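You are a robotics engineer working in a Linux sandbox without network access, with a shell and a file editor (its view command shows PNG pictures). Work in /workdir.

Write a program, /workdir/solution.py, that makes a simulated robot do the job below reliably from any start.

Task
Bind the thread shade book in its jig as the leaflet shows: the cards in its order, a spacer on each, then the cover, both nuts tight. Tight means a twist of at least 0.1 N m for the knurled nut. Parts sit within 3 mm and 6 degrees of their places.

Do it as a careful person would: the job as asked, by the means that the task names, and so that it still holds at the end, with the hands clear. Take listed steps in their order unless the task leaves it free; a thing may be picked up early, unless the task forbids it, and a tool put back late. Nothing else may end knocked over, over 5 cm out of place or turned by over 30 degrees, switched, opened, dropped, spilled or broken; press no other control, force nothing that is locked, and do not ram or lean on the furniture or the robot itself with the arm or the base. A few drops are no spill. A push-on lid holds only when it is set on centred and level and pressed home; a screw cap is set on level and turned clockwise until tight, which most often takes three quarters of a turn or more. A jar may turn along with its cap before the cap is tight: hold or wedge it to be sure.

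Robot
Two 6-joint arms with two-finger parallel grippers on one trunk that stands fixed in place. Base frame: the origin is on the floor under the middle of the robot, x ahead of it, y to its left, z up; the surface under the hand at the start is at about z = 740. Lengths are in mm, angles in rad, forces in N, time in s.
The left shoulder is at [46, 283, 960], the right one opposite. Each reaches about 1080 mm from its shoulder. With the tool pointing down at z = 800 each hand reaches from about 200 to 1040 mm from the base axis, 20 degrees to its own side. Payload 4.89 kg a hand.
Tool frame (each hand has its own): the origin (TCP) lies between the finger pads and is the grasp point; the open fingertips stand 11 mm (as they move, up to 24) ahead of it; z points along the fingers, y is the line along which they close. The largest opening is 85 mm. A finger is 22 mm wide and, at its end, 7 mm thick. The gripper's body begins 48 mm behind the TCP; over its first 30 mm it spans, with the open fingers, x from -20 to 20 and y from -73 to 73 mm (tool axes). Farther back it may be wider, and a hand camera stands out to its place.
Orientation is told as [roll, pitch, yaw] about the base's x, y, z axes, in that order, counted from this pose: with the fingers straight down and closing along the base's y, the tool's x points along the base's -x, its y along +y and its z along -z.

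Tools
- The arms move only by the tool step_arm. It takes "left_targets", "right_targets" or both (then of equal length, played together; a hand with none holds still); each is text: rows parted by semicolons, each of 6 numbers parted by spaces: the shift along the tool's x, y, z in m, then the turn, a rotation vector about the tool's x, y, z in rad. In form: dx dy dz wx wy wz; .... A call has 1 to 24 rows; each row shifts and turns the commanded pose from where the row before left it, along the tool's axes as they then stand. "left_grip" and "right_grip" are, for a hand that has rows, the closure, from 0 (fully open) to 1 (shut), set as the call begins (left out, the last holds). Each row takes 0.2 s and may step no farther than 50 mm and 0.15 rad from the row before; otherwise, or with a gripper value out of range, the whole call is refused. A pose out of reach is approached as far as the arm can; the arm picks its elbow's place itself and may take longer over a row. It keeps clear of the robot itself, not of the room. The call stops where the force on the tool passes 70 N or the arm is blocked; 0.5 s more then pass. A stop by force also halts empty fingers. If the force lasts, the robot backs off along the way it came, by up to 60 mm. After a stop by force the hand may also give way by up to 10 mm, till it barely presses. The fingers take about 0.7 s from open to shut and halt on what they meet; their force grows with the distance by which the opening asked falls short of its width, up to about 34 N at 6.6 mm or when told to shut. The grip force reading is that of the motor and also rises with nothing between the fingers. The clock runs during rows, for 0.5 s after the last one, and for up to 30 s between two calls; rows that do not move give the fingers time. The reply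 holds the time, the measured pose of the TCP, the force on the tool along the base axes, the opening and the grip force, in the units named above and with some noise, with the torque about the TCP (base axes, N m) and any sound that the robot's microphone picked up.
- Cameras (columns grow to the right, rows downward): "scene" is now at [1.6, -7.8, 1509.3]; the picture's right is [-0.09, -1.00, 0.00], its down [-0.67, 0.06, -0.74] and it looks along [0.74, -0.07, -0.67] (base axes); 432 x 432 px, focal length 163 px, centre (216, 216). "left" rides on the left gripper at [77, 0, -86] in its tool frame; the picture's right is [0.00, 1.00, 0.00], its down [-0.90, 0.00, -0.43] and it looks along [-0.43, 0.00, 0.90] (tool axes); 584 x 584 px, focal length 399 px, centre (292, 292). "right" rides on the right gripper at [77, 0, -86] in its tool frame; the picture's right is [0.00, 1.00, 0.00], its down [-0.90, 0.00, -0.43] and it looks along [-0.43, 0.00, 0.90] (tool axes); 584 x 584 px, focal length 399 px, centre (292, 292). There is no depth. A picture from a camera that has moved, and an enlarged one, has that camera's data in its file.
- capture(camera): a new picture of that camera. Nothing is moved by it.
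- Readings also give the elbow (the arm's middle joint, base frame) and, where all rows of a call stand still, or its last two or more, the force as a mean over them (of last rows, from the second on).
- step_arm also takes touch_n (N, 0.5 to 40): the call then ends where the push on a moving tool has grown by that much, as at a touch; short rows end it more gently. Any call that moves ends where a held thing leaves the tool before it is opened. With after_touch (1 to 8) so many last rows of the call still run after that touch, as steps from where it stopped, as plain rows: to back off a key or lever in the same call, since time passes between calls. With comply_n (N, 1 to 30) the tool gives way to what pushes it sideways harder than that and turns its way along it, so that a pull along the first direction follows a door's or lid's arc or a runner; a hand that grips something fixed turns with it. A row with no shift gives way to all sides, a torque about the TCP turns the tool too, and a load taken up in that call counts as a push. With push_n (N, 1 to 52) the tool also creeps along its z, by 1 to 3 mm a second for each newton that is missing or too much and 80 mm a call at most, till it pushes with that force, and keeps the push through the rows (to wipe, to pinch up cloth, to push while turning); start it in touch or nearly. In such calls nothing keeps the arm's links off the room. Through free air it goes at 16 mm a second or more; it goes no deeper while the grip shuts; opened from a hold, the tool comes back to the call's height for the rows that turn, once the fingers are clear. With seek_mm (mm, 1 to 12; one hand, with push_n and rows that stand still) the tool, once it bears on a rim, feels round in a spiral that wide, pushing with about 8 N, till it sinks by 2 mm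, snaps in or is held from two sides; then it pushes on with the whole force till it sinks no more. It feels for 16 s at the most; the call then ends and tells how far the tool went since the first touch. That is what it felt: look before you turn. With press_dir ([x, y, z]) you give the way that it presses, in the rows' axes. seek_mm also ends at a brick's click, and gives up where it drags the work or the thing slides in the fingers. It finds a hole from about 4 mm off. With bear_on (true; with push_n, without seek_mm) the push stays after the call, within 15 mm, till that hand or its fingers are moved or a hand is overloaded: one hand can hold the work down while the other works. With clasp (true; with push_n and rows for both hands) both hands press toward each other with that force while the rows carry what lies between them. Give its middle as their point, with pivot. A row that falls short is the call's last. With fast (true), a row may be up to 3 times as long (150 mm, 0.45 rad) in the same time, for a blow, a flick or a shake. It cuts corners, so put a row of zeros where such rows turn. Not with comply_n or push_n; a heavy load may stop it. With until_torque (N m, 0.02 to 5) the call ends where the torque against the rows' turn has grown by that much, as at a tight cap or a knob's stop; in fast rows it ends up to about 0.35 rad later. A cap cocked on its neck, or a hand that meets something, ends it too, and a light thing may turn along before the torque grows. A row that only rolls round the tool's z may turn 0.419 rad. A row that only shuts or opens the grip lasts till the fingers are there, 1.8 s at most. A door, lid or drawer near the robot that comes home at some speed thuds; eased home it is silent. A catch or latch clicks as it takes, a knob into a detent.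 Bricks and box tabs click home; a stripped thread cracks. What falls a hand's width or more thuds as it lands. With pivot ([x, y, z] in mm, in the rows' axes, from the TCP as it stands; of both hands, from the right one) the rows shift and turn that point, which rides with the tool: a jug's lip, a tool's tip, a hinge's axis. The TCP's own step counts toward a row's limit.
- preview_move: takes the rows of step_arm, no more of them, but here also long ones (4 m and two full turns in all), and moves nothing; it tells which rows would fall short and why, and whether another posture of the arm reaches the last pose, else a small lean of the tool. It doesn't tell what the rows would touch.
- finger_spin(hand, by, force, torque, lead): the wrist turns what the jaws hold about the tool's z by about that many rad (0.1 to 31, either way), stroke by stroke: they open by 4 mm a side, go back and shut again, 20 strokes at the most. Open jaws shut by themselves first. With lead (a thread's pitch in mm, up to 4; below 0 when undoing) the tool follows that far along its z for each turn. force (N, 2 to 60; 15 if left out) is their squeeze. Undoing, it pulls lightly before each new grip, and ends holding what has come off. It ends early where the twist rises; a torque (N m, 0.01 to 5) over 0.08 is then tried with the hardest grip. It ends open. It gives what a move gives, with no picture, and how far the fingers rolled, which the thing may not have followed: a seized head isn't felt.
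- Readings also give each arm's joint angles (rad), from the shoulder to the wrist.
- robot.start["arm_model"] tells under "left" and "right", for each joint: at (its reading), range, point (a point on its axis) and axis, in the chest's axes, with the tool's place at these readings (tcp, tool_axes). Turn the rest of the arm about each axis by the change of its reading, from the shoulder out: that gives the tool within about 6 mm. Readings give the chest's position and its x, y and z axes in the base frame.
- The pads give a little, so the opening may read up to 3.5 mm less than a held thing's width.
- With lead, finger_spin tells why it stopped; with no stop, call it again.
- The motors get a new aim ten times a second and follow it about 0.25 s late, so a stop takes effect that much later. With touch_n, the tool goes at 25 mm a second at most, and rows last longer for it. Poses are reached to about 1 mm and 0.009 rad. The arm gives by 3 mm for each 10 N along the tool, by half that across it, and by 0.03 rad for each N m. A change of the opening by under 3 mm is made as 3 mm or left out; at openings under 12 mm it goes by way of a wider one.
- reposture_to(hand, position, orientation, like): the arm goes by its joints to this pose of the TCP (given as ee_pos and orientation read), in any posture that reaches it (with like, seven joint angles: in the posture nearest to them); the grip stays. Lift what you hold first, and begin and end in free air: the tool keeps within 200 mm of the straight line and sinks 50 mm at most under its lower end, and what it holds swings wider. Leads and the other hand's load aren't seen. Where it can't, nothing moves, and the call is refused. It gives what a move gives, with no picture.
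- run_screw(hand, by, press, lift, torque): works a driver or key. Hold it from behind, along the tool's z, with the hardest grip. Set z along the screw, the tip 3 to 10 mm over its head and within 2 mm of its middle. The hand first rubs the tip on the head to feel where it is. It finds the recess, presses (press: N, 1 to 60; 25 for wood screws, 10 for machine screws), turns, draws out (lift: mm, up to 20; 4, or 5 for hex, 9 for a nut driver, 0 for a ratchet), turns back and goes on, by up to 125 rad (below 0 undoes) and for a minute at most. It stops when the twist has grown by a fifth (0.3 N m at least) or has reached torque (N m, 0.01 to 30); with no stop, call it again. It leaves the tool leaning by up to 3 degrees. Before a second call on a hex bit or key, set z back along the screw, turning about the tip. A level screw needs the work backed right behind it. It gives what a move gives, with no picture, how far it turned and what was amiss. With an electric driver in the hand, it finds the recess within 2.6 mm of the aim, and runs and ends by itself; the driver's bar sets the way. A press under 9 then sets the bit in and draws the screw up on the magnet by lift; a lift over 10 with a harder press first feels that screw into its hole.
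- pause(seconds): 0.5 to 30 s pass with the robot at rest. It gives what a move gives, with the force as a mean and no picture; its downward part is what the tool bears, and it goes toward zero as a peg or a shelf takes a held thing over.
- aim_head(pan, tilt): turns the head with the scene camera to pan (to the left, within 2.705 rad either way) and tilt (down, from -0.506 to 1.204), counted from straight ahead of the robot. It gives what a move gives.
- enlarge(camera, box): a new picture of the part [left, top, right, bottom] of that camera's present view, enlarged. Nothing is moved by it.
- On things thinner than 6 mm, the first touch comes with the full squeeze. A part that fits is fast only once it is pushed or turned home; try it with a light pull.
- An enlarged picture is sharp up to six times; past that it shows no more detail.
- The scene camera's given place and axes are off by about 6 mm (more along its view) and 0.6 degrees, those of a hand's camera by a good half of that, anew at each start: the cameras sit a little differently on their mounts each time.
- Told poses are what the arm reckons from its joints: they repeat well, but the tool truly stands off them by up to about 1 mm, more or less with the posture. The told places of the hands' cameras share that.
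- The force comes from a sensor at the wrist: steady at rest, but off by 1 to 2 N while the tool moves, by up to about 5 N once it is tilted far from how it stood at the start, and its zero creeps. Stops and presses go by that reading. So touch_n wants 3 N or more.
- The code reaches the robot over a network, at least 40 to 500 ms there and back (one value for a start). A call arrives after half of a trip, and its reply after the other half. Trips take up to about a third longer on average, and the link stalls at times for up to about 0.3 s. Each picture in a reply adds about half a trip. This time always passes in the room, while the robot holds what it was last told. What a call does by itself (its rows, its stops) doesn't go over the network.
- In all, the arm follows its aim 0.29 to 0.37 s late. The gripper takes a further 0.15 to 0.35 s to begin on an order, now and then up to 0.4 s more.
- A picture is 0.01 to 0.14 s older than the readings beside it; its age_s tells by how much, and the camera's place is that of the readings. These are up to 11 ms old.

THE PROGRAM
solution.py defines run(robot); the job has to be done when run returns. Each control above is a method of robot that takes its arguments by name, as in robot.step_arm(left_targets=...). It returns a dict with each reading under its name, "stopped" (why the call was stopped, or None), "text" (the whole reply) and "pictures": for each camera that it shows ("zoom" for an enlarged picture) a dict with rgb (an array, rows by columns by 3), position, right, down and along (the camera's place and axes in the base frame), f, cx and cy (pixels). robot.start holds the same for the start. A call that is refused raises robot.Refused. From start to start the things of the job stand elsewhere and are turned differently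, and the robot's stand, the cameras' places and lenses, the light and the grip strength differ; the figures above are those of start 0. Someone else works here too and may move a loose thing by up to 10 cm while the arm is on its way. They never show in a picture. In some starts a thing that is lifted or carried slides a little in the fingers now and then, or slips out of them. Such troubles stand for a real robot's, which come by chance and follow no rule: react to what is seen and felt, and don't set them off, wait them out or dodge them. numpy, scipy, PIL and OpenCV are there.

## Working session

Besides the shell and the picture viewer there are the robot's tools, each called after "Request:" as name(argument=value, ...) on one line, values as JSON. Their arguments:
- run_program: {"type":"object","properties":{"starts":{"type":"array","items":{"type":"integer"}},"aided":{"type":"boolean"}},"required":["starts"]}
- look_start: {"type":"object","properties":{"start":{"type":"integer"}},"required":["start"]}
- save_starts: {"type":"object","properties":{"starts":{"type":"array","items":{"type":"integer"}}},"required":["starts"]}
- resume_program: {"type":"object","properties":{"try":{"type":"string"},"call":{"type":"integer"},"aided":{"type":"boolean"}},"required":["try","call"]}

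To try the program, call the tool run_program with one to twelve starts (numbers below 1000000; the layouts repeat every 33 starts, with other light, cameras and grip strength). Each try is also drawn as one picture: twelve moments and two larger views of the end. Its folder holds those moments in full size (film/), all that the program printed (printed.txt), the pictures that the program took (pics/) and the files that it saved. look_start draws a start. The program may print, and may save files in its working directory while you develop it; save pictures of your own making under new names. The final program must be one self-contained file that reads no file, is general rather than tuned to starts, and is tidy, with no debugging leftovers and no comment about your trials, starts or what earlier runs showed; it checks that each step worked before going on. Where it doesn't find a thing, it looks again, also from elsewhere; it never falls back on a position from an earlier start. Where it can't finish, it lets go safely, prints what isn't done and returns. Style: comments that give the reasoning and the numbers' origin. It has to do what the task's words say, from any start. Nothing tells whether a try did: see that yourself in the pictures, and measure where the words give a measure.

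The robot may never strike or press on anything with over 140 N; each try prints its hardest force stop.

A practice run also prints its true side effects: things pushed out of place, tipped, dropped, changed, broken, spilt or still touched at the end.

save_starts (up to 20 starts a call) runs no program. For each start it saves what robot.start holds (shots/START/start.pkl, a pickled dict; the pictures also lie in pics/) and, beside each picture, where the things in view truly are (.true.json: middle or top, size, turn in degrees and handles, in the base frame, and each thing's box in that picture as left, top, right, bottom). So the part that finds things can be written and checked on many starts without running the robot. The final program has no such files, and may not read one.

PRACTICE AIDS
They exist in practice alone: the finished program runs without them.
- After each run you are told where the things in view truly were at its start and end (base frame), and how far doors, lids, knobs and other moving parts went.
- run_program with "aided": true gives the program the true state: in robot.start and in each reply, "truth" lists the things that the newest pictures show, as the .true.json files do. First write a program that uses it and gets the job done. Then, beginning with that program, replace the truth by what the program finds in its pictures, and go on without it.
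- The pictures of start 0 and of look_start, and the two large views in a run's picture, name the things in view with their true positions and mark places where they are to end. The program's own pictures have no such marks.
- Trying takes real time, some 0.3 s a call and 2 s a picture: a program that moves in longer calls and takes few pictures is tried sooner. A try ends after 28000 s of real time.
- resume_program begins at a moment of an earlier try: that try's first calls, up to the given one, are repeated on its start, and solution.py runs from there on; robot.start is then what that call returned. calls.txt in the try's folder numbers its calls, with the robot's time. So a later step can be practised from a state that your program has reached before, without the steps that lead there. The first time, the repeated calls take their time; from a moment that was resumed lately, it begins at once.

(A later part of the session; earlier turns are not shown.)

Request:
run_program(starts=[140,141,143,146,149,152])

```text
start 140: the program ran to its end; ended at 1140 s after 515 calls; force stops 0; side effects: none; picture: runs/023_start140/film.png
truly, at the start (base frame, mm): red shade card middle [822.0, -73.0, 761.0], turned -99.0 degrees; spine spacer middle [751.0, -294.0, 760.0], turned -89.0 degrees; yellow shade card middle [1011.0, 309.0, 761.0], turned -95.0 degrees; spine spacer middle [801.0, -293.0, 760.0], turned -89.0 degrees; green shade card middle [728.0, -58.0, 761.0], turned -99.0 degrees; spine spacer middle [851.0, -292.0, 760.0], turned -89.0 degrees; blue shade card middle [821.0, 324.0, 761.0], turned -95.0 degrees; spine spacer middle [901.0, -291.0, 760.0], turned -89.0 degrees; purple shade card middle [916.0, -87.0, 761.0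], turned -99.0 degrees; spine spacer middle [951.0, -290.0, 760.0], turned -89.0 degrees; stitched cover middle [916.0, 317.0, 761.0], turned -95.0 degrees; knurled nut middle [967.0, 573.0, 746.0], turned 132.0 degrees; knurled nut middle [861.0, 507.0, 746.0], turned 171.0 degrees; back board middle [861.0, 130.0, 770.0], turned -90.0 degrees; left card rest middle [916.0, 317.0, 749.0], turned -95.0 degrees; right card rest middle [822.0, -73.0, 749.0], turned -99.0 degrees
truly, at the end (base frame, mm): red shade card middle [860.0, 129.0, 755.0], turned -90.0 degrees; yellow shade card middle [861.0, 130.0, 760.0], turned -90.0 degrees; spine spacer middle [881.0, 129.0, 761.0], turned -91.0 degrees; green shade card middle [860.0, 129.0, 765.0], turned -90.0 degrees; blue shade card middle [861.0, 130.0, 770.0], turned -91.0 degrees; spine spacer middle [842.0, 119.0, 778.0], turned -81.0 degrees; purple shade card middle [861.0, 129.0, 774.0], turned -90.0 degrees; stitched cover middle [883.0, 320.0, 761.0], turned -96.0 degrees; knurled nut middle [967.0, 573.0, 746.0], turned 132.0 degrees; knurled nut middle [861.0, 507.0, 746.0], turned 171.0 degrees; spacer rest middle [851.0, -292.0, 749.0], turned -89.0 degrees; left card rest middle [916.0, 317.0, 749.0], turned -95.0 degrees
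Not done: no spacer was found.

start 141: the program ran to its end; ended at 647 s after 287 calls; force stops 0; side effects: none; picture: runs/023_start141/film.png
truly, at the start (base frame, mm): red shade card middle [866.0, -94.0, 761.0], turned -83.0 degrees; spine spacer middle [704.0, -415.0, 760.0], turned -60.0 degrees; yellow shade card middle [864.0, 316.0, 761.0], turned -91.0 degrees; spine spacer middle [748.0, -390.0, 760.0], turned -60.0 degrees; green shade card middle [772.0, -105.0, 761.0], turned -83.0 degrees; spine spacer middle [791.0, -364.0, 760.0], turned -60.0 degrees; blue shade card middle [674.0, 320.0, 761.0], turned -91.0 degrees; spine spacer middle [834.0, -339.0, 760.0], turned -60.0 degrees; purple shade card middle [960.0, -83.0, 761.0], turned -83.0 degrees; spine spacer middle [877.0, -314.0, 760.0], turned -60.0 degrees; stitched cover middle [769.0, 318.0, 761.0], turned -91.0 degrees; knurled nut middle [676.0, 168.0, 746.0], turned -72.0 degrees; spacer rest middle [791.0, -364.0, 749.0], turned -60.0 degrees; right card rest middle [866.0, -94.0, 749.0], turned -83.0 degrees; left card rest middle [769.0, 318.0, 749.0], turned -91.0 degrees; back board middle [811.0, 80.0, 770.0], turned -90.0 degrees
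truly, at the end (base frame, mm): red shade card middle [811.0, 80.0, 755.0], turned -90.0 degrees; spine spacer middle [809.0, 30.0, 768.0], turned -82.0 degrees; yellow shade card middle [811.0, 81.0, 760.0], turned -90.0 degrees; green shade card middle [799.0, 29.0, 765.0], turned -86.0 degrees; spine spacer middle [832.0, 81.0, 761.0], turned -89.0 degrees; blue shade card middle [674.0, 320.0, 761.0], turned -91.0 degrees; spine spacer middle [834.0, -339.0, 760.0], turned -60.0 degrees; purple shade card middle [960.0, -83.0, 761.0], turned -83.0 degrees; spine spacer middle [877.0, -314.0, 760.0], turned -60.0 degrees; stitched cover middle [769.0, 318.0, 761.0], turned -91.0 degrees; knurled nut middle [819.0, 429.0, 746.0], turned -26.0 degrees; spacer rest middle [791.0, -364.0, 749.0], turned -60.0 degrees; left card rest middle [769.0, 318.0, 749.0], turned -91.0 degrees
Not done: no green was found.

start 143: the program ran to its end; ended at 810 s after 420 calls; force stops 0; side effects: none; picture: runs/023_start143/film.png
truly, at the start (base frame, mm): red shade card middle [901.0, -37.0, 761.0], turned -93.0 degrees; spine spacer middle [803.0, -259.0, 760.0], turned -86.0 degrees; yellow shade card middle [965.0, 374.0, 761.0], turned -85.0 degrees; spine spacer middle [853.0, -256.0, 760.0], turned -86.0 degrees; green shade card middle [806.0, -33.0, 761.0], turned -93.0 degrees; spine spacer middle [903.0, -253.0, 760.0], turned -86.0 degrees; blue shade card middle [776.0, 357.0, 761.0], turned -85.0 degrees; spine spacer middle [953.0, -250.0, 760.0], turned -86.0 degrees; purple shade card middle [996.0, -42.0, 761.0], turned -93.0 degrees; spine spacer middle [1003.0, -246.0, 760.0], turned -86.0 degrees; stitched cover middle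 [870.0, 365.0, 761.0], turned -85.0 degrees; knurled nut middle [977.0, 547.0, 746.0], turned 172.0 degrees; knurled nut middle [805.0, 524.0, 746.0], turned 116.0 degrees; left card rest middle [870.0, 365.0, 749.0], turned -85.0 degrees; back board middle [811.0, 180.0, 770.0], turned -90.0 degrees
truly, at the end (base frame, mm): red shade card middle [811.0, 180.0, 755.0], turned -90.0 degrees; spine spacer middle [752.0, 94.0, 751.0], turned -82.0 degrees; yellow shade card middle [810.0, 181.0, 760.0], turned -90.0 degrees; spine spacer middle [831.0, 180.0, 756.0], turned -90.0 degrees; green shade card middle [811.0, 180.0, 765.0], turned -90.0 degrees; blue shade card middle [811.0, 181.0, 770.0], turned -90.0 degrees; purple shade card middle [996.0, -42.0, 761.0], turned -93.0 degrees; spine spacer middle [876.0, 128.0, 741.0], turned -92.0 degrees; stitched cover middle [870.0, 365.0, 761.0], turned -85.0 degrees; knurled nut middle [977.0, 547.0, 746.0], turned 172.0 degrees; knurled nut middle [805.0, 524.0, 746.0], turned 116.0 degrees; left card rest middle [870.0, 365.0, 749.0], turned -85.0 degrees; back board middle [810.0, 180.0, 770.0], turned -90.0 degrees; spacer rest middle [903.0, -253.0, 749.0], turned -86.0 degrees
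Not done: the spacer part could not be put on the posts.

start 146: the program ran to its end; ended at 775 s after 410 calls; force stops 0; side effects: none; picture: runs/023_start146/film.png
truly, at the start (base frame, mm): red shade card middle [909.0, -184.0, 761.0], turned -86.0 degrees; spine spacer middle [692.0, -387.0, 760.0], turned -90.0 degrees; yellow shade card middle [998.0, 258.0, 761.0], turned -96.0 degrees; spine spacer middle [742.0, -387.0, 760.0], turned -90.0 degrees; green shade card middle [814.0, -190.0, 761.0], turned -86.0 degrees; spine spacer middle [792.0, -387.0, 760.0], turned -90.0 degrees; blue shade card middle [809.0, 279.0, 761.0], turned -96.0 degrees; spine spacer middle [842.0, -387.0, 760.0], turned -90.0 degrees; purple shade card middle [1004.0, -178.0, 761.0], turned -86.0 degrees; spine spacer middle [892.0, -387.0, 760.0], turned -90.0 degrees; stitched cover middle [903.0, 269.0, 761.0], turned -96.0 degrees; knurled nut middle [940.0, 150.0, 746.0], turned -153.0 degrees; spacer rest middle [792.0, -387.0, 749.0], turned -90.0 degrees
truly, at the end (base frame, mm): red shade card middle [862.0, 30.0, 755.0], turned -90.0 degrees; yellow shade card middle [862.0, 30.0, 760.0], turned -90.0 degrees; purple shade card middle [862.0, 30.0, 774.0], turned -90.0 degrees; spine spacer middle [882.0, 29.0, 776.0], turned -90.0 degrees; stitched cover middle [861.0, 30.0, 779.0], turned -91.0 degrees; knurled nut middle [940.0, 150.0, 746.0], turned -153.0 degrees; spacer rest middle [792.0, -387.0, 749.0], turned -90.0 degrees; left card rest middle [903.0, 269.0, 749.0], turned -96.0 degrees
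Not done: (nuts skipped).

start 149: the program ran to its end; ended at 678 s after 341 calls; force stops 0; side effects: none; picture: runs/023_start149/film.png
truly, at the start (base frame, mm): red shade card middle [817.0, -52.0, 761.0], turned -99.0 degrees; spine spacer middle [743.0, -232.0, 760.0], turned -115.0 degrees; yellow shade card middle [1038.0, 311.0, 761.0], turned -92.0 degrees; spine spacer middle [788.0, -252.0, 760.0], turned -115.0 degrees; green shade card middle [723.0, -36.0, 761.0], turned -99.0 degrees; spine spacer middle [834.0, -273.0, 760.0], turned -115.0 degrees; blue shade card middle [848.0, 317.0, 761.0], turned -92.0 degrees; spine spacer middle [879.0, -294.0, 760.0], turned -115.0 degrees; purple shade card middle [910.0, -67.0, 761.0], turned -99.0 degrees; spine spacer middle [925.0, -315.0, 760.0], turned -115.0 degrees; stitched cover middle [943.0, 314.0, 761.0], turned -92.0 degrees; spacer rest middle [834.0, -273.0, 749.0], turned -115.0 degrees; right card rest middle [817.0, -52.0, 749.0], turned -99.0 degrees; back board middle [861.0, 130.0, 770.0], turned -90.0 degrees
truly, at the end (base frame, mm): red shade card middle [860.0, 129.0, 755.0], turned -90.0 degrees; yellow shade card middle [838.0, 158.0, 760.0], turned -99.0 degrees; green shade card middle [860.0, 129.0, 765.0], turned -90.0 degrees; spine spacer middle [881.0, 131.0, 760.0], turned -90.0 degrees; blue shade card middle [812.0, 318.0, 761.0], turned -92.0 degrees; spine spacer middle [894.0, 35.0, 761.0], turned -99.0 degrees; purple shade card middle [910.0, -67.0, 761.0], turned -99.0 degrees; spine spacer middle [881.0, 130.0, 766.0], turned -90.0 degrees; stitched cover middle [884.0, 316.0, 761.0], turned -92.0 degrees; knurled nut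 middle [995.0, 534.0, 746.0], turned -137.0 degrees; knurled nut middle [937.0, 607.0, 746.0], turned -28.0 degrees; spacer rest middle [834.0, -273.0, 749.0], turned -115.0 degrees
Not done: no spacer was found.

start 152: the program ran to its end; ended at 1163 s after 512 calls; force stops 0; side effects: none; picture: runs/023_start152/film.png
truly, at the start (base frame, mm): red shade card middle [844.0, -46.0, 761.0], turned -81.0 degrees; spine spacer middle [727.0, -274.0, 760.0], turned -114.0 degrees; yellow shade card middle [898.0, 361.0, 761.0], turned -94.0 degrees; spine spacer middle [773.0, -294.0, 760.0], turned -114.0 degrees; green shade card middle [750.0, -60.0, 761.0], turned -81.0 degrees; spine spacer middle [818.0, -315.0, 760.0], turned -114.0 degrees; blue shade card middle [708.0, 375.0, 761.0], turned -94.0 degrees; spine spacer middle [864.0, -335.0, 760.0], turned -114.0 degrees; purple shade card middle [938.0, -32.0, 761.0], turned -81.0 degrees; spine spacer middle [910.0, -356.0, 760.0], turned -114.0 degrees; stitched cover middle [803.0, 368.0, 761.0], turned -94.0 degrees; knurled nut middle [814.0, 252.0, 746.0], turned -88.0 degrees; back board middle [811.0, 130.0, 770.0], turned -90.0 degrees; left card rest middle [803.0, 368.0, 749.0], turned -94.0 degrees
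truly, at the end (base frame, mm): yellow shade card middle [812.0, 129.0, 760.0], turned -90.0 degrees; purple shade card middle [812.0, 130.0, 774.0], turned -90.0 degrees; stitched cover middle [811.0, 129.0, 779.0], turned -90.0 degrees; knurled nut middle [814.0, 252.0, 746.0], turned -88.0 degrees; left card rest middle [803.0, 368.0, 749.0], turned -94.0 degrees; spacer rest middle [818.0, -315.0, 749.0], turned -114.0 degrees
Not done: (nuts skipped).
```

```bash
cd /workdir && cat dev/trace.py && cat dev/off.py && for s in 140 141 143 149; do echo == $s; grep -nE "INJECT|> add|> survey|< confirm None|< seated False|> put_back|held thing" runs/023_start$s/trace.txt | cut -c1-150 | tail -32; done
```

```text
# ======== development tracing (not part of the final program) ========
import pickle as _pk
_LOG=open('trace.txt','w'); _PICS=[]; _CLOCK=[0]; _N=[0]
np.set_printoptions(precision=1,suppress=True,linewidth=250)
def _s(v):
    if isinstance(v,Pose): return f"<{v.p[0]:.1f},{v.p[1]:.1f},{v.p[2]:.1f} y{v.yaw:.3f} t{v.tilt:.3f}>"
    if isinstance(v,Fit): return f"{_s(v.pose)} sh {v.share:.2f}"
    if isinstance(v,Arm): return v.side[0].upper()
    if isinstance(v,Picture): return f"pic{getattr(v,'n','')}"
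    if isinstance(v,(tuple,list)): return '('+','.join(_s(x) for x in v)+')'
    if isinstance(v,dict): return '{'+' '.join(f'{_s(k)}:{_s(x)}' for k,x in v.items())+'}'
    if isinstance(v,(float,np.floating)): return f"{v:.2f}"
    return str(v)
def _log(*a): print(f"[{_N[0]} {_CLOCK[0]:.0f}]",*[_s(x) for x in a],file=_LOG,flush=True)
def _wrap(cls,name):
    f=getattr(cls,name)
    def g(self,*a,**k):
        _log('>',name,*a); r=f(self,*a,**k); _log('<',name,r,*([self.places] if name=='survey' else [self.jig,a[0].correction.p] if name=='calibrate' else [])); return r
    setattr(cls,name,g)
for _n in [n for n,f in vars(Binder).items() if callable(f) and n not in('__init__','use','views','leaflet_views','seat','arms_for','plan','next_place','bind','tip','tool_at_tip','held','sight_posts')]: _wrap(Binder,_n)
_measure=measure
def measure(picture,kind,guess,doubt,*a,**k):
    r=_measure(picture,kind,guess,doubt,*a,**k); d=guess.inv()@r.pose
    if r.share>.75 or doubt[2]<8: _log('  measure',picture,kind,r,'d',d.p,np.round(vector_of(d.R)*1e3))
    if hasattr(picture,'fits'): picture.fits.append((kind,(guess.p,guess.R),np.array(doubt),(r.pose.p,r.pose.R),r.share))
    return r
_sight=Binder.sight_posts
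def _sp(self,arm,p,*a):
    j=self.jig[arm]; _sight(self,arm,p,*a); _log('  sight',arm,p,self.jig[arm],'same' if j is self.jig[arm] else '')
Binder.sight_posts=_sp
_move=Arm.move
def _mv(self,*a,**k):
    r=_move(self,*a,**k)
    if r=='fell short': _log('  SHORT',self,a[-1],self.pose,self.span(a[-1]),self.reply['text'][:200].replace(chr(10),' '))
    return r
Arm.move=_mv
_picture=Arm.picture
def _pic(self):
    p=_picture(self); p.n=_N[0]; p.fits=[]
    _PICS.append(dict(n=p.n,side=self.side,f=p.f,c=p.centre,cam=(p.camera.p,p.camera.R),tool=(p.tool.p,p.tool.R),gap=p.gap,white=p.white,fits=p.fits)); return p
Arm.picture=_pic
class _Robot:
    def __init__(s,r):
        s.r=r; s.start=r.start; s.Refused=r.Refused
        if len(r.start.get('pictures',{}))<3:
            s.start=dict(r.start); s.start['pictures']={h:r.capture(camera=h)['pictures'][h] for h in('left','right')}
    def __getattr__(s,n):
        f=getattr(s.r,n)
        def g(**k):
            _N[0]+=1; r=f(**k); _CLOCK[0]=r.get('clock',_CLOCK[0])
            h=k.get('hand') or ('left' if 'left_targets' in k else 'right')
            if n not in('capture','enlarge','aim_head'):
                if r['stopped'] or n!='step_arm' or 'touch_n' in k or 'push_n' in k or 'sound' in r['text'] or k.get(h+'_grip')==1:
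                    _log('  ',n,h[0],r[h+'_ee_pos'],'F',r[h+'_force'],'gap',r[h+'_finger_gap'],'STOP '+r['stopped'][:75] if r['stopped'] else '',*[l[:150] for l in r['text'].split('\n') if 'sound' in l or 'heard' in l])
                if n!='step_arm' or 'push_n' in k: _log('      ',{a:b for a,b in k.items() if 'targets' not in a},[l[:400] for l in r['text'].split('\n') if not l.startswith(('left_','right_','clock','chest','head'))])
            return r
        return g
_run=run
def run(robot):
    try: _run(_Robot(robot))
    finally: _pk.dump(_PICS,open('pics.pkl','wb')); _log('end')
import pickle,sys,glob,time
sys.path.insert(0,'dev'); from mont import mont
exec(''.join(open(f).read() for f in sorted(glob.glob('src/*.py'))))
np.set_printoptions(precision=2,suppress=True,linewidth=200)
def load8(s):
    log,T,st=pickle.load(open(f'runs/008_start{s}/log.pkl','rb'))
    class R: start=st
    A={h:Arm(R,h) for h in('left','right')}
    def pic(i):
        tag,h,shot,rd,tr,_=log[i]; a=A[h]
        p=Picture(shot,a.white,a.correction,told_pose(shot)@a.mount.inv(),rd[h+'_finger_gap']); a.white=p.white
        return p
    pic(0);pic(2)
    return log,T,A,pic
NAME={**{c:c+' shade card' for c in COLOURS},'cover':'stitched cover','spacer':'spine spacer','nut':'knurled nut','jig':'back board'}
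def calib(log,A,pic,h,J):
    idx=[i for i,l in enumerate(log) if l[0]=='jig' and l[1]==h]
    A[h].correction=Pose(); P=[pic(i) for i in idx]
    return P,idx
def draw(p,kind,pose,k=1.5,corr=Pose()):
    im=cv2.resize(p.rgb[:,:,::-1].astype(np.uint8),None,fx=k,fy=k,interpolation=cv2.INTER_CUBIC)
    cam=p.camera@corr
    pts,_,_=outline(kind,pose.inv()@cam.p)
    for u in p.project(pose@pts,cam): cv2.circle(im,tuple(np.int32(np.clip((u+.5)*k,-99,9999))),1,(0,255,0) if kind!='green' else (0,0,255),-1)
    return im
def calib_all(s):
    log,T,A,pic=load8(s); J=level([*T['back board'][0]['centre'][:2],PLATE]); out={}
    for h in A:
        P,idx=calib(log,A,pic,h,J)
        seen=[climb(p,'jig',J,(8,8,5,0,0,.03)) for p in P]
        corners=dots((-29,29),(-75,75),3)
        d=np.r_[10,10,.3,.002,.002,.05,4,4,6,.01,.01,.01]
        def res(x):
            x=x*d
            return np.r_[np.concatenate([(p.project(J.nudged(x[:6])@corners,p.camera.nudged(x[6:]))-p.project(q@corners)).ravel()/2 for p,(q,_) in zip(P,seen)]),x/d]
        x=least_squares(res,np.zeros(12)).x*d
        A[h].correction=c0=Pose().nudged(x[6:]); P=[pic(i) for i in idx]
        f=fit(P,'jig',J.nudged(x[:6]).at_height(PLATE),np.r_[3,3,.3,.002,.002,.03,4,4,4,.01,.01,.01])
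        A[h].correction=c0@f.correction
        out[h]=(f.pose,[pic(i) for i in idx])
    return log,T,A,pic,out
class Run:
    """Pictures of a traced run, by call number."""
    def __init__(s,name):
        s.dir=sorted(glob.glob(f'runs/{name}*'))[-1] if not name.startswith('runs') else name
        s.info=pickle.load(open(s.dir+'/pics.pkl','rb'))
        files=[f for f in sorted(glob.glob(s.dir+'/pics/*.png'),key=lambda f:int(f.split('/')[-1].split('_')[0])) if not f.split('/')[-1].startswith('000') and f.endswith(('left.png','right.png'))]
        s.files={d['n']:f for d,f in zip(s.info,files[-len(s.info):])}; s.by={d['n']:d for d in s.info}
    def pic(s,n):
        d=s.by[n]; p=Picture.__new__(Picture); p.rgb=cv2.imread(s.files[n])[:,:,::-1].astype(np.float32); p.f=d['f']; p.centre=d['c']; p.camera=Pose(*d['cam']); p.tool=Pose(*d['tool']); p.gap=d['gap']; p.white=d['white']; p.fits=d['fits']; p.n=n; return p
    def show(s,ns,out='/tmp/m.png',cols=4,size=400,crop=None,fits=True):
        ims=[]
        for n in ns:
            p=s.pic(n); im=cv2.resize(p.rgb[:,:,::-1].astype(np.uint8),None,fx=2,fy=2,interpolation=cv2.INTER_CUBIC)
            for kind,g,D,r,sh in (p.fits if fits else []):
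                r=Pose(*r)
                for u in p.project(r@outline(kind,r.inv()@p.camera.p)[0]): cv2.circle(im,tuple(np.int32(np.clip((u+.5)*2,-99,9999))),2,(255,0,255),-1)
            if crop: im=im[crop[1]*2:crop[3]*2,crop[0]*2:crop[2]*2].copy()
            cv2.putText(im,str(n),(8,40),0,1.4,(0,0,255),2); ims.append(im)
        mont(ims,out,cols,size)
COL=dict(red=(0,0,255),yellow=(0,220,255),green=(0,200,0),blue=(255,60,0),purple=(200,0,160),pale=(255,255,255),table=(90,90,90))
def classim(p): return sum(p.classes[k][...,None]*np.array(c) for k,c in COL.items()).clip(0,255).astype(np.uint8)
def warm(p):
    b=(cv2.GaussianBlur(p.rgb,(0,0),1)+3)/(p.white+3); return np.log(b[...,0]/b[...,2])
== 140
161:[95 209] > survey (spacer)
253:[135 297] > add yellow
308:[170 358]   INJECT held thing (860.10,141.00,806.10)
310:[170 358] > put_back L yellow <10.1,0.0,12.5 y1.565 t3.139> <955.7,315.7,759.0 y-0.108 t0.000>
322:[179 370] > add spacer
346:[204 410] > add green
354:[212 423]   INJECT held thing (861.10,109.10,819.30)
356:[212 423] > put_back R green <9.3,0.0,22.2 y-1.573 t2.651> <728.6,-58.9,759.0 y-0.151 t0.000>
368:[221 436] > add spacer
390:[243 467] > add blue
430:[282 520] > add spacer
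438:[291 537]   INJECT held thing (890.10,-91.10,825.30)
440:[291 537] > put_back R spacer <7.7,0.0,30.6 y-1.567 t2.532> <901.0,-291.9,759.0 y0.025 t0.000>
449:[300 549] < seated False
451:[300 549] > survey (spacer)
544:[337 638] > add purple
566:[356 668] > add spacer
568:[356 668] > survey (spacer)
619:[376 724] < confirm None
622:[376 724] > survey (spacer)
670:[396 782] < confirm None
673:[396 782] > survey (spacer)
720:[416 841] < confirm None
723:[416 841] > survey (spacer)
770:[436 901] < confirm None
773:[436 901] > survey (spacer)
824:[456 962] < confirm None
827:[456 962] > survey (spacer)
871:[476 1023] < confirm None
874:[476 1023] > survey (spacer)
925:[496 1081] < confirm None
928:[496 1081] > survey (spacer)
== 141
23:[37 73] > survey (spacer,cover,red,yellow,green,blue,purple,nut)
118:[53 131] > add red
127:[65 160]   INJECT held thing (811.00,69.10,805.60)
129:[65 160] > put_back R red <9.9,0.0,11.9 y-1.572 t3.140> <866.2,-94.2,759.0 y0.109 t0.000>
141:[74 173] > add spacer
149:[82 188]   INJECT held thing (802.90,-49.60,823.60)
151:[82 188] > put_back R spacer <10.4,0.0,20.3 y-1.566 t2.967> <704.6,-415.1,759.0 y0.519 t0.000>
160:[91 201] < seated False
162:[91 201] > survey (spacer)
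249:[131 293] > add yellow
271:[151 328] > add spacer
279:[160 344]   INJECT held thing (813.10,-170.00,823.60)
281:[160 344] > put_back R spacer <10.6,0.0,20.1 y-1.568 t2.967> <790.9,-364.3,759.0 y0.519 t0.000>
290:[169 358] < seated False
292:[169 358] > survey (spacer)
374:[189 416] < confirm None
377:[189 416] > survey (spacer)
463:[231 518] > add green
474:[239 534]   INJECT held thing (810.40,70.40,817.50)
476:[239 534] > put_back R green <10.0,0.0,12.3 y-1.570 t3.138> <771.9,-105.0,760.0 y0.109 t0.004>
485:[248 546] < seated False
487:[248 546] > survey (green)
503:[268 595] < confirm None
506:[268 595] > survey (green)
== 143
23:[37 69] > survey (spacer,cover,red,yellow,green,blue,purple,nut)
126:[53 128] > add red
150:[77 176] > add spacer
158:[85 189]   INJECT held thing (821.80,11.50,823.50)
160:[85 189] > put_back R spacer <10.8,0.0,26.5 y-1.571 t2.650> <802.6,-259.4,759.0 y0.051 t0.000>
169:[94 202] < seated False
171:[94 202] > survey (spacer)
268:[131 288] > add yellow
292:[156 333] > add spacer
316:[181 372] > add green
327:[183 375] < confirm None
330:[183 375] > survey (green)
353:[209 439]   INJECT held thing (809.30,163.20,819.70)
355:[209 439] > put_back R green <10.7,0.0,19.3 y-1.569 t2.792> <805.7,-32.2,760.2 y-0.065 t0.006>
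364:[218 451] < seated False
366:[218 451] > survey (green)
400:[260 535] > add spacer
422:[279 563] > add blue
446:[304 604] > add spacer
463:[319 636]   INJECT held thing (830.70,156.90,826.80)
465:[319 636] > put_back R spacer <10.4,0.0,28.7 y-1.572 t2.653> <956.8,-247.4,759.0 y0.033 t0.000>
474:[328 647] < seated False
476:[328 647] > survey (spacer)
== 149
23:[37 69] > survey (spacer,cover,red,yellow,green,blue,purple,nut)
123:[53 124] > add red
145:[74 168] > add spacer
167:[93 197] > add yellow
208:[121 252]   INJECT held thing (860.20,140.50,821.20)
210:[121 252] > put_back L yellow <10.4,0.0,16.1 y1.568 t3.139> <956.2,314.0,759.0 y-0.032 t0.000>
228:[139 285] > add spacer
236:[148 301]   INJECT held thing (882.40,106.10,822.70)
238:[148 301] > put_back R spacer <9.5,0.0,29.6 y-1.569 t2.535> <787.7,-251.4,759.0 y-0.440 t0.000>
247:[157 313] < seated False
249:[157 313] > survey (spacer)
326:[206 414] > add green
334:[214 426]   INJECT held thing (806.00,49.60,819.60)
336:[214 426] > put_back R green <10.0,0.0,21.9 y-1.573 t2.655> <722.3,-35.1,759.0 y-0.177 t0.000>
345:[223 438] < seated False
347:[223 438] > survey (green)
380:[263 517] > add spacer
388:[271 530]   INJECT held thing (878.30,78.70,823.30)
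390:[271 530] > put_back R spacer <8.9,0.0,29.3 y-1.575 t2.529> <878.5,-292.9,759.0 y-0.439 t0.000>
399:[280 541] < seated False
401:[280 541] > survey (spacer)
453:[322 626] < seated False
455:[322 626] > survey (spacer)
```

```bash
cd /workdir && cat src/3_find.py src/4_fit.py
```

```text
# ---- Finding things by their colours ----------------------------------------

def card_template(colour):
    blocks = np.r_[-72, np.arange(-47.5, 48, 19), 72]
    return [(colour, True, dots((-26, 0), blocks, 4)),
            (colour, False, np.r_[dots([-33], blocks[::2], 4), dots((-22, -4), [-79], 4)]),
            (colour, False, np.r_[dots([8], blocks[1::2], 4), dots((-22, -4), [79], 4)]),
            ("pale", True, dots((14, 26), (-72, -60, -30, 0, 30, 60, 72), 2))]


# For each thing, groups of points in its frame that do or don't show a class.
# They lie 3 to 4 mm inside or outside its edges.
LENGTHWISE = np.linspace(-72, 72, 8)
ROUND_BOARD = np.r_[dots((-33, 33), LENGTHWISE[1::2], 3), dots((-20, 0, 20), (-79, 79), 3)]
TEMPLATES = {
    **{colour: card_template(colour) for colour in COLOURS},
    "cover": [("blue", True, np.r_[dots((-26.5, 14, 26), LENGTHWISE, 3), dots((-10, 5), (-72, 72), 3)]),
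              ("blue", False, ROUND_BOARD),
              ("red", True, ring(4.5, 3, 8) + (-1.5, 51, 0))],      # the stitched flower
    "spacer": [("pale", True, dots((-5.5, 5.5), LENGTHWISE, 3)),
               ("pale", False, dots([-11.5], LENGTHWISE, 3)),
               ("pale", False, dots([11.5], LENGTHWISE, 3)),
               ("pale", False, dots((-4, 4), (-79, 79), 3))],
    "nut": [("yellow", True, ring(5.5, NUT_HEIGHT, 8)),
            ("yellow", False, ring(14, NUT_HEIGHT / 2)),
            ("yellow", False, ring(21, NUT_HEIGHT / 2)),
            ("blue", False, ring(15, NUT_HEIGHT / 2))],     # not one on the cover, or a printed one
    "jig": [("blue", True, dots((-26, 0, 10), LENGTHWISE, 3)),
            ("blue", False, ROUND_BOARD),
            ("pale", True, np.r_[dots((-44, 44), LENGTHWISE, 0), dots((-30, 30), (-92, 92), 0)])],
}


def likeness(picture, kind, places, turns):
    """How well (0 to 1) the picture shows the thing at each of many poses.
    Hidden points count as half right."""
    total = 1
    for name, shown, points in TEMPLATES[kind]:
        pixels = picture.project(points @ turns.transpose(0, 2, 1) + places[:, None])
        seen = picture.sample(picture.free, pixels)
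        hits = picture.sample(picture.classes[name], pixels)
        total = total * (seen * (hits if shown else 1 - hits) + (1 - seen) / 2).mean(1)
    return total


def shows_colour(picture, kind, pose):
    """Whether the visible part of a thing at a pose has its main colour."""
    name, _, points = TEMPLATES[kind][0]
    seen = (pose @ points)[picture.sees(pose @ points)]
    return len(seen) > 2 and picture.sample(picture.classes[name], picture.project(seen)).mean() > 0.4


def climb(picture, kind, pose, spread):
    """The best-fitting pose near a guess, and its likeness. Random poses are
    drawn round the best tenth so far; spread is given along the thing's axes."""
    random = np.random.default_rng(0)
    middle, spread = np.zeros(6), np.array(spread, float)
    for _ in range(6):
        steps = middle + spread * random.normal(size=(400, 6))
        scores = likeness(picture, kind, pose @ steps[:, :3], pose.R @ turn_of(steps[:, 3:]))
        best = np.argsort(scores)[-40:]
        middle, spread = steps[best].mean(0), 1.2 * steps[best].std(0)
    return pose.nudged(middle), scores[best].mean()


def detect(picture, kind, z):
    """The things of a kind that lie about level at height z: (likeness, pose),
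    the best first."""
    name, _, points = TEMPLATES[kind][0]
    centre = points.mean(0)
    spots = dots(np.arange(600, 1130, 4), np.arange(-720, 720, 4), z + centre[2])
    pixels = picture.project(spots)
    spots = spots[picture.sample(picture.classes[name] * picture.free, pixels) > 0.5]
    if not len(spots):
        return []
    turn = {"nut": 0.1, "spacer": np.pi}.get(kind, 2 * np.pi)
    yaws = np.arange(-turn / 2, turn / 2, 0.12)
    scores = np.array([likeness(picture, kind, spots - R @ centre, np.tile(R, (len(spots), 1, 1)))
                       for R in about("z", yaws[:, None])])
    yaws, scores = yaws[scores.argmax(0)], scores.max(0)
    found = []
    while scores.max() > 0.3:
        best = scores.argmax()
        guess = level(spots[best], yaws[best]) @ Pose(-centre)
        pose, score = climb(picture, kind, guess, (3, 3, 0, 0, 0, 0) if kind == "nut" else (3, 4, 6, 0, 0, 0.05))
        found.append((score, pose))
        reach = (15, 15) if kind == "nut" else (12, 110) if kind == "spacer" else (45, 110)
        scores[(abs(guess.inv() @ spots - centre)[:, :2] < reach).all(1)] = 0
    return sorted(found, key=lambda item: -item[0])


# ---- Measuring things by their edges ----------------------------------------
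# A thing's walls are rows of x, y, the outward direction (two numbers), bottom,
# top and a flag for the walls of holes.

def wall(start, end, count, bottom, top):
    """A straight wall with the material on its left."""
    start, end = np.array(start, float), np.array(end, float)
    along = unit(end - start)
    points = start + ((np.arange(count) + 0.5) / count)[:, None] * (end - start)
    return np.c_[points, np.tile([along[1], -along[0], bottom, top, 0], (count, 1))]


def round_wall(x, y, radius, count, top):
    """A round wall; with a radius below zero, that of a hole."""
    out = ring(1, 0, count)[:, :2]
    return np.c_[(x, y) + radius * out, out, np.tile([0, top, radius < 0], (count, 1))]


def part_walls(kind):
    width, thick, hole_x = SHAPES[kind]
    x, y = width / 2, HALF_LENGTH - 0.15
    bare = THREADS_X + 3 if kind in COLOURS else 1.5 - x    # where the bare ends begin
    walls = [wall((x, 2 - y), (x, y - 2), 20, 0, thick),
             wall((x - 1.5, y), (bare, y), 8, 0, thick), wall((bare, -y), (x - 1.5, -y), 8, 0, thick),
             *(round_wall(hole_x, end, -HOLE_RADIUS, 20, thick) for end in (-HOLE_Y, HOLE_Y))]
    if kind not in COLOURS:
        return np.vstack(walls + [wall((-x, y - 2), (-x, 2 - y), 20, 0, thick)])
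    for middle in np.arange(-66.5, 67, 19):
        low, high = middle - 8.15, middle + 8.15
        walls += [wall((THREADS_X, low), (THREADS_X, high), 2, thick, THREADS_TOP),
                  wall((-x, high), (-x, low), 2, 0, THREADS_TOP),
                  wall((0, high), (-x, high), 1, thick, THREADS_TOP),
                  wall((-x, low), (0, low), 1, thick, THREADS_TOP)]
    return np.vstack(walls)


WALLS = {
    **{kind: part_walls(kind) for kind in SHAPES},
    "nut": round_wall(0, 0, NUT_RADIUS, 32, NUT_HEIGHT),
    # The back board's long sides, and its ends between the jig's corner brackets.
    "jig": np.vstack([wall((29 * s, -56 * s), (29 * s, 56 * s), 20, 1.7, 3.9) for s in (1, -1)]
                     + [wall((10 * s, 74.8 * s), (-10 * s, 74.8 * s), 8, 1.7, 3.9) for s in (1, -1)]),
}
TIPS = {"posts": (-1, 1), "right post": (-1,), "left post": (1,)}      # the signs of their y


def post_outline(eye, bottom, ends=(-1, 1)):
    """The posts' flanks from a height up, and the far side of their tips,
    which are chamfered down to a radius of 1.5 mm over the last 2 mm."""
    points, along = [], []
    for foot in dots([HOLE_X], HOLE_Y * np.array(ends), 0):
        sight = (foot - eye) * (1, 1, 0) / (eye[2] - POST_HEIGHT)
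        for angle in np.linspace(-np.pi / 2, np.pi / 2, 9):
            out = about("z", angle) @ unit(sight)
            rims = [POST_RADIUS * out + (POST_HEIGHT - 2) * UP, 1.5 * out + POST_HEIGHT * UP]
            points.append(foot + max(rims, key=lambda rim: rim @ out + rim[2] * (sight @ out)))
            along.append(np.cross(UP, out))
        for side, z in product((1, -1), np.linspace(bottom, POST_HEIGHT - 3, 6)):
            points.append(foot + side * POST_RADIUS * unit(np.cross(UP, sight)) + z * UP)
            along.append(UP)
    return np.array(points), np.array(along), np.ones(len(points), bool)


def outline(kind, eye):
    """Points on a thing's outline as seen from an eye in its frame, the
    outline's direction there, and whether they belong to a hole or post.

    A wall that faces the eye ends at its bottom edge, any other at its top
    edge. Where much of a facing wall shows, its two edges are easily mixed up,
    so it is left out.
    """
    if kind in TIPS:
        return post_outline(eye, POST_HEIGHT - 6, TIPS[kind])
    x, y, out_x, out_y, bottom, top, key = WALLS[kind].T
    shown = ((eye[0] - x) * out_x + (eye[1] - y) * out_y) / max(eye[2], 1) * (top - bottom)
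    lines = np.c_[x, y, np.where(shown > 0, bottom, top)], np.c_[-out_y, out_x, 0 * x], key > 0
    if kind == "jig":
        return [np.concatenate(pair) for pair in zip(lines, post_outline(eye, 8))]
    return [line[shown < 0.6] for line in lines]


def find_edges(picture, points, along, reach):
    """Looks up to reach mm to either side of outline points for the picture's
    edge. Returns its pixels, its normals, and where one was found."""
    pixels = picture.project(points)
    tangent = unit(picture.project(points + 0.1 * along) - pixels)
    normal = tangent[:, ::-1] * (1, -1)
    reach = np.clip(reach * picture.f / norm(points - picture.camera.p), 1.5, 20)[:, None]
    offsets = np.arange(-reach.max() - 3, reach.max() + 3, 0.5)
    lines = pixels[:, None] + offsets[:, None] * normal[:, None]
    profile = sum(picture.sample(picture.rgb, lines + k * tangent[:, None]) for k in (-1, 0, 1)) / 3
    slope = 2 * norm(gaussian_filter1d(profile, 1.5, axis=1, order=1))      # grey levels a pixel
    peak = (slope >= np.roll(slope, 1, 1)) & (slope >= np.roll(slope, -1, 1)) & (slope > 2.5)
    merit = (peak * np.sqrt(slope) * np.exp(-(offsets / reach) ** 2) * (abs(offsets) <= reach)
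             * (picture.sample(picture.free, lines) > 0.9))
    best, rows = merit.argmax(1).clip(1, len(offsets) - 2), np.arange(len(points))
    before, at, after = (slope[rows, best + k] for k in (-1, 0, 1))
    offset = offsets[best] + 0.25 * (before - after) / np.minimum(before - 2 * at + after, -1e-6)
    return pixels + offset[:, None] * normal, normal, merit[rows, best] > 0


Fit = namedtuple("Fit", "pose share correction")


def fit(pictures, kind, guess, doubt, start=None, reach=3.0):
    """Fits a thing's outline to the edges in pictures of one camera.

    doubt is the guess's standard deviation along and about its own axes; with
    six more numbers, the camera's place on its mount is fitted too. The share
    tells how much of the visible outline lies within a pixel of an edge; holes
    or posts make up half of it.
    """
    steps = np.zeros(len(doubt)) if start is None else start    # in units of doubt

    def state(steps):
        change = np.r_[steps * doubt, np.zeros(12 - len(doubt))]
        return guess.nudged(change[:6]), Pose().nudged(change[6:])

    def misses(steps):
        pose, correction = state(steps)
        return np.concatenate([((picture.project(pose @ points, picture.camera @ correction) - edge)
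                                * normal).sum(1) for picture, points, edge, normal in matches])

    def cost(steps):
        miss = misses(steps)
        return np.r_[np.sign(miss) * np.sqrt(np.log1p((miss / soft) ** 2)) * soft / 0.3, steps]

    for reach in np.geomspace(reach, 0.7, 5):
        pose, correction = state(steps)
        matches, keys, visible = [], [], []
        for picture in pictures:
            seen = copy(picture)
            seen.camera = picture.camera @ correction
            points, along, key = outline(kind, pose.inv() @ seen.camera.p)
            edge, normal, found = find_edges(seen, pose @ points, along @ pose.R.T, reach)
            matches.append((picture, points[found], edge[found], normal[found]))
            keys += list(key[found])
            visible += list(key[seen.sees(pose @ points) | found])
        soft = reach        # misses over this many pixels count less and less
        steps = least_squares(cost, steps, max_nfev=6).x
    met = np.array(keys, bool)[abs(misses(steps)) < 1]
    shares = [(met == flag).sum() / max(visible.count(flag), 8) for flag in set(key)]
    pose, correction = state(steps)
    return Fit(pose, np.mean(shares), correction)


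def measure(picture, kind, guess, doubt, tries=25):
    """The best fit round a guess. It starts from the guess, then from where
    the colours put the thing, then at random, till one explains the edges."""
    doubt, random = np.array(doubt), np.random.default_rng(0)
    best = fit([picture], kind, guess, doubt, reach=2)
    for attempt in range(tries):
        if best.share > 0.88:
            break
        start = random.normal(size=6)
        if attempt == 0:
            step = guess.inv() @ climb(picture, kind, guess, 1.5 * doubt)[0]
            start = np.r_[step.p, vector_of(step.R)] / np.maximum(doubt, 1e-6)
        best = max(best, fit([picture], kind, guess, doubt, start), key=lambda result: result.share)
    return best
```

```bash
cd /workdir && sed -n '440,544p' runs/023_start140/trace.txt | grep -v "measure" | cut -c1-220; echo; sed -n '600,622p' runs/023_start140/trace.txt | cut -c1-220
```

```text
[291 537] > put_back R spacer <7.7,0.0,30.6 y-1.567 t2.532> <901.0,-291.9,759.0 y0.025 t0.000>
[291 537] < put_back False
[293 540] > seated R spacer <881.3,104.7,840.0 y-1.565 t2.532>
[293 540] > feel_top R 770.22
[294 542]    step_arm r (882.10,123.20,820.10) F (2.80,1.60,0.40) gap 0.00 
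[295 543]    step_arm r (882.10,123.20,804.50) F (3.10,1.90,0.80) gap 0.00 
[296 546]    step_arm r (882.10,123.10,793.60) F (3.10,1.90,1.60) gap 0.00 STOP stopped in row 9 (right hand): the force on the tool changed by as much as 
[298 548] < feel_top 767.06
[300 549]   sight R pic300 <860.8,128.0,749.6 y0.003 t0.000> 
[300 549] < seated False
[300 549] > pick spacer
[300 549] > survey (spacer)
[316 600] < survey None {spacer:(<949.5,-288.8,759.0 y0.026 t0.000>) cover:(<882.0,321.6,759.0 y-0.094 t0.000>) red:() yellow:() green:() blue:() purple:(<916.0,-89.1,759.0 y-0.150 t0.000>) nut:(<865.2,509.5,740.0 y-0.05
[316 600] > confirm R spacer <949.5,-288.8,759.0 y0.026 t0.000> <950.2,-313.1,838.9 y-1.545 t2.531> 25.00
[320 615] < confirm <950.9,-290.9,759.0 y0.026 t0.000>
[322 618]    step_arm r (951.10,-315.20,779.00) F (2.90,2.10,0.90) gap 24.80 
[323 619] < pick (R,<8.6,0.0,30.2 y-1.572 t2.534>,<950.9,-290.9,759.0 y0.026 t0.000>,True)
[323 619] > thread R spacer <8.6,0.0,30.2 y-1.572 t2.534>
[327 626]    step_arm r (881.00,103.80,800.10) F (2.80,2.10,1.00) gap 17.20 
[328 626] < thread True
[330 630] > seated R spacer <881.2,103.8,840.0 y-1.569 t2.534>
[330 630] > feel_top R 770.22
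[331 631]    step_arm r (880.70,122.90,819.50) F (3.00,1.60,0.60) gap 0.00 
[332 632]    step_arm r (881.30,122.80,804.70) F (2.70,2.10,0.80) gap 0.00 
[333 634]    step_arm r (881.20,122.80,796.60) F (2.50,1.80,2.30) gap 0.00 STOP stopped in row 7 (right hand): the force on the tool changed by as much as 
[335 636] < feel_top 769.94
[337 638]   sight R pic337 <860.6,128.1,749.8 y0.001 t0.000> 
[337 638] < seated True
[337 638] < add None
[337 638] > add purple

[369 700]   measure pic369 spacer <869.4,241.1,779.7 y1.575 t0.055> sh 0.32 d [ 6.6  8.8 13. ] [-39.   4.  14.]
[369 700]   measure pic369 spacer <859.1,212.1,759.7 y1.078 t0.003> sh 0.42 d [0.7 1.8 0.7] [-3.  1. 24.]
[369 700]   measure pic369 spacer <861.6,207.1,739.9 y1.071 t0.001> sh 0.42 d [ 6.5  2.5 -0.1] [-0.  1. 17.]
[369 700]   measure pic369 spacer <859.4,210.2,758.8 y1.078 t0.072> sh 0.44 d [0.2 1.2 1.9] [-72.   1.  24.]
[369 700]   measure pic369 spacer <859.1,211.7,761.6 y1.079 t0.062> sh 0.45 d [0.3 1.3 1.8] [ 8.  2. 30.]
[372 710]   measure pic372 spacer <880.6,231.8,759.2 y1.586 t0.002> sh 0.33 d [5.9 1.6 0.2] [ 1.  2. 27.]
[372 710]   measure pic372 spacer <881.3,218.7,740.0 y1.564 t0.000> sh 0.27 d [0.1 1.7 0. ] [-0.  0.  5.]
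[372 710]   measure pic372 spacer <878.0,226.5,747.0 y1.524 t0.079> sh 0.33 d [ 2.1  4.3 -7.7] [-79.  -5. -35.]
[372 710]   measure pic372 spacer <865.2,233.7,777.1 y1.530 t0.064> sh 0.34 d [ 5.5  6.7 13. ] [ 95.   0. -41.]
[372 710]   measure pic372 spacer <875.1,196.5,758.6 y1.094 t0.003> sh 0.30 d [ 0.2  0.8 -0.4] [ 2. -1. 19.]
[372 710]   measure pic372 spacer <875.4,188.0,738.7 y1.075 t0.007> sh 0.42 d [ 0.1  1.1 -1.3] [ 7. -0.  0.]
[372 710]   measure pic372 spacer <875.3,194.1,752.0 y1.029 t0.135> sh 0.41 d [-0.6  0.3 -3.7] [135.   1. -46.]
[372 710]   measure pic372 spacer <872.9,202.6,753.5 y1.105 t0.248> sh 0.40 d [ 3.4  5.1 -8.5] [-218.    2.   47.]
[372 710] < survey None {spacer:(<820.7,96.6,761.8 y-0.004 t0.058>) cover:(<882.0,321.6,759.0 y-0.094 t0.000>) red:() yellow:() green:() blue:() purple:() nut:(<865.2,509.5,740.0 y-0.050 t0.000>,<971.6,574.0,740.0 y-0.05
[372 710] > confirm R spacer <820.7,96.6,761.8 y-0.004 t0.058> <820.2,71.0,844.2 y-1.576 t2.475> 25.00
[376 724]   measure pic376 spacer <820.5,106.6,758.4 y0.004 t0.001> sh 0.53 d [-0.3  9.7 -0.6] [-1. -1.  9.]
[376 724]   measure pic376 spacer <821.8,97.1,739.0 y0.001 t0.001> sh 0.54 d [ 0.8 -1.8 -1. ] [ 1. -0.  5.]
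[376 724]   measure pic376 spacer <821.1,103.6,778.1 y0.001 t0.143> sh 0.55 d [ 0.6  7.9 15.8] [86.  1.  4.]
[376 724]   measure pic376 spacer <821.2,108.1,797.6 y0.006 t0.200> sh 0.63 d [ 0.4  1.9 -0. ] [-33.   6. -11.]
[376 724] < confirm None
[376 724] < pick None
[376 724] > pick spacer
[376 724] > survey (spacer)
```

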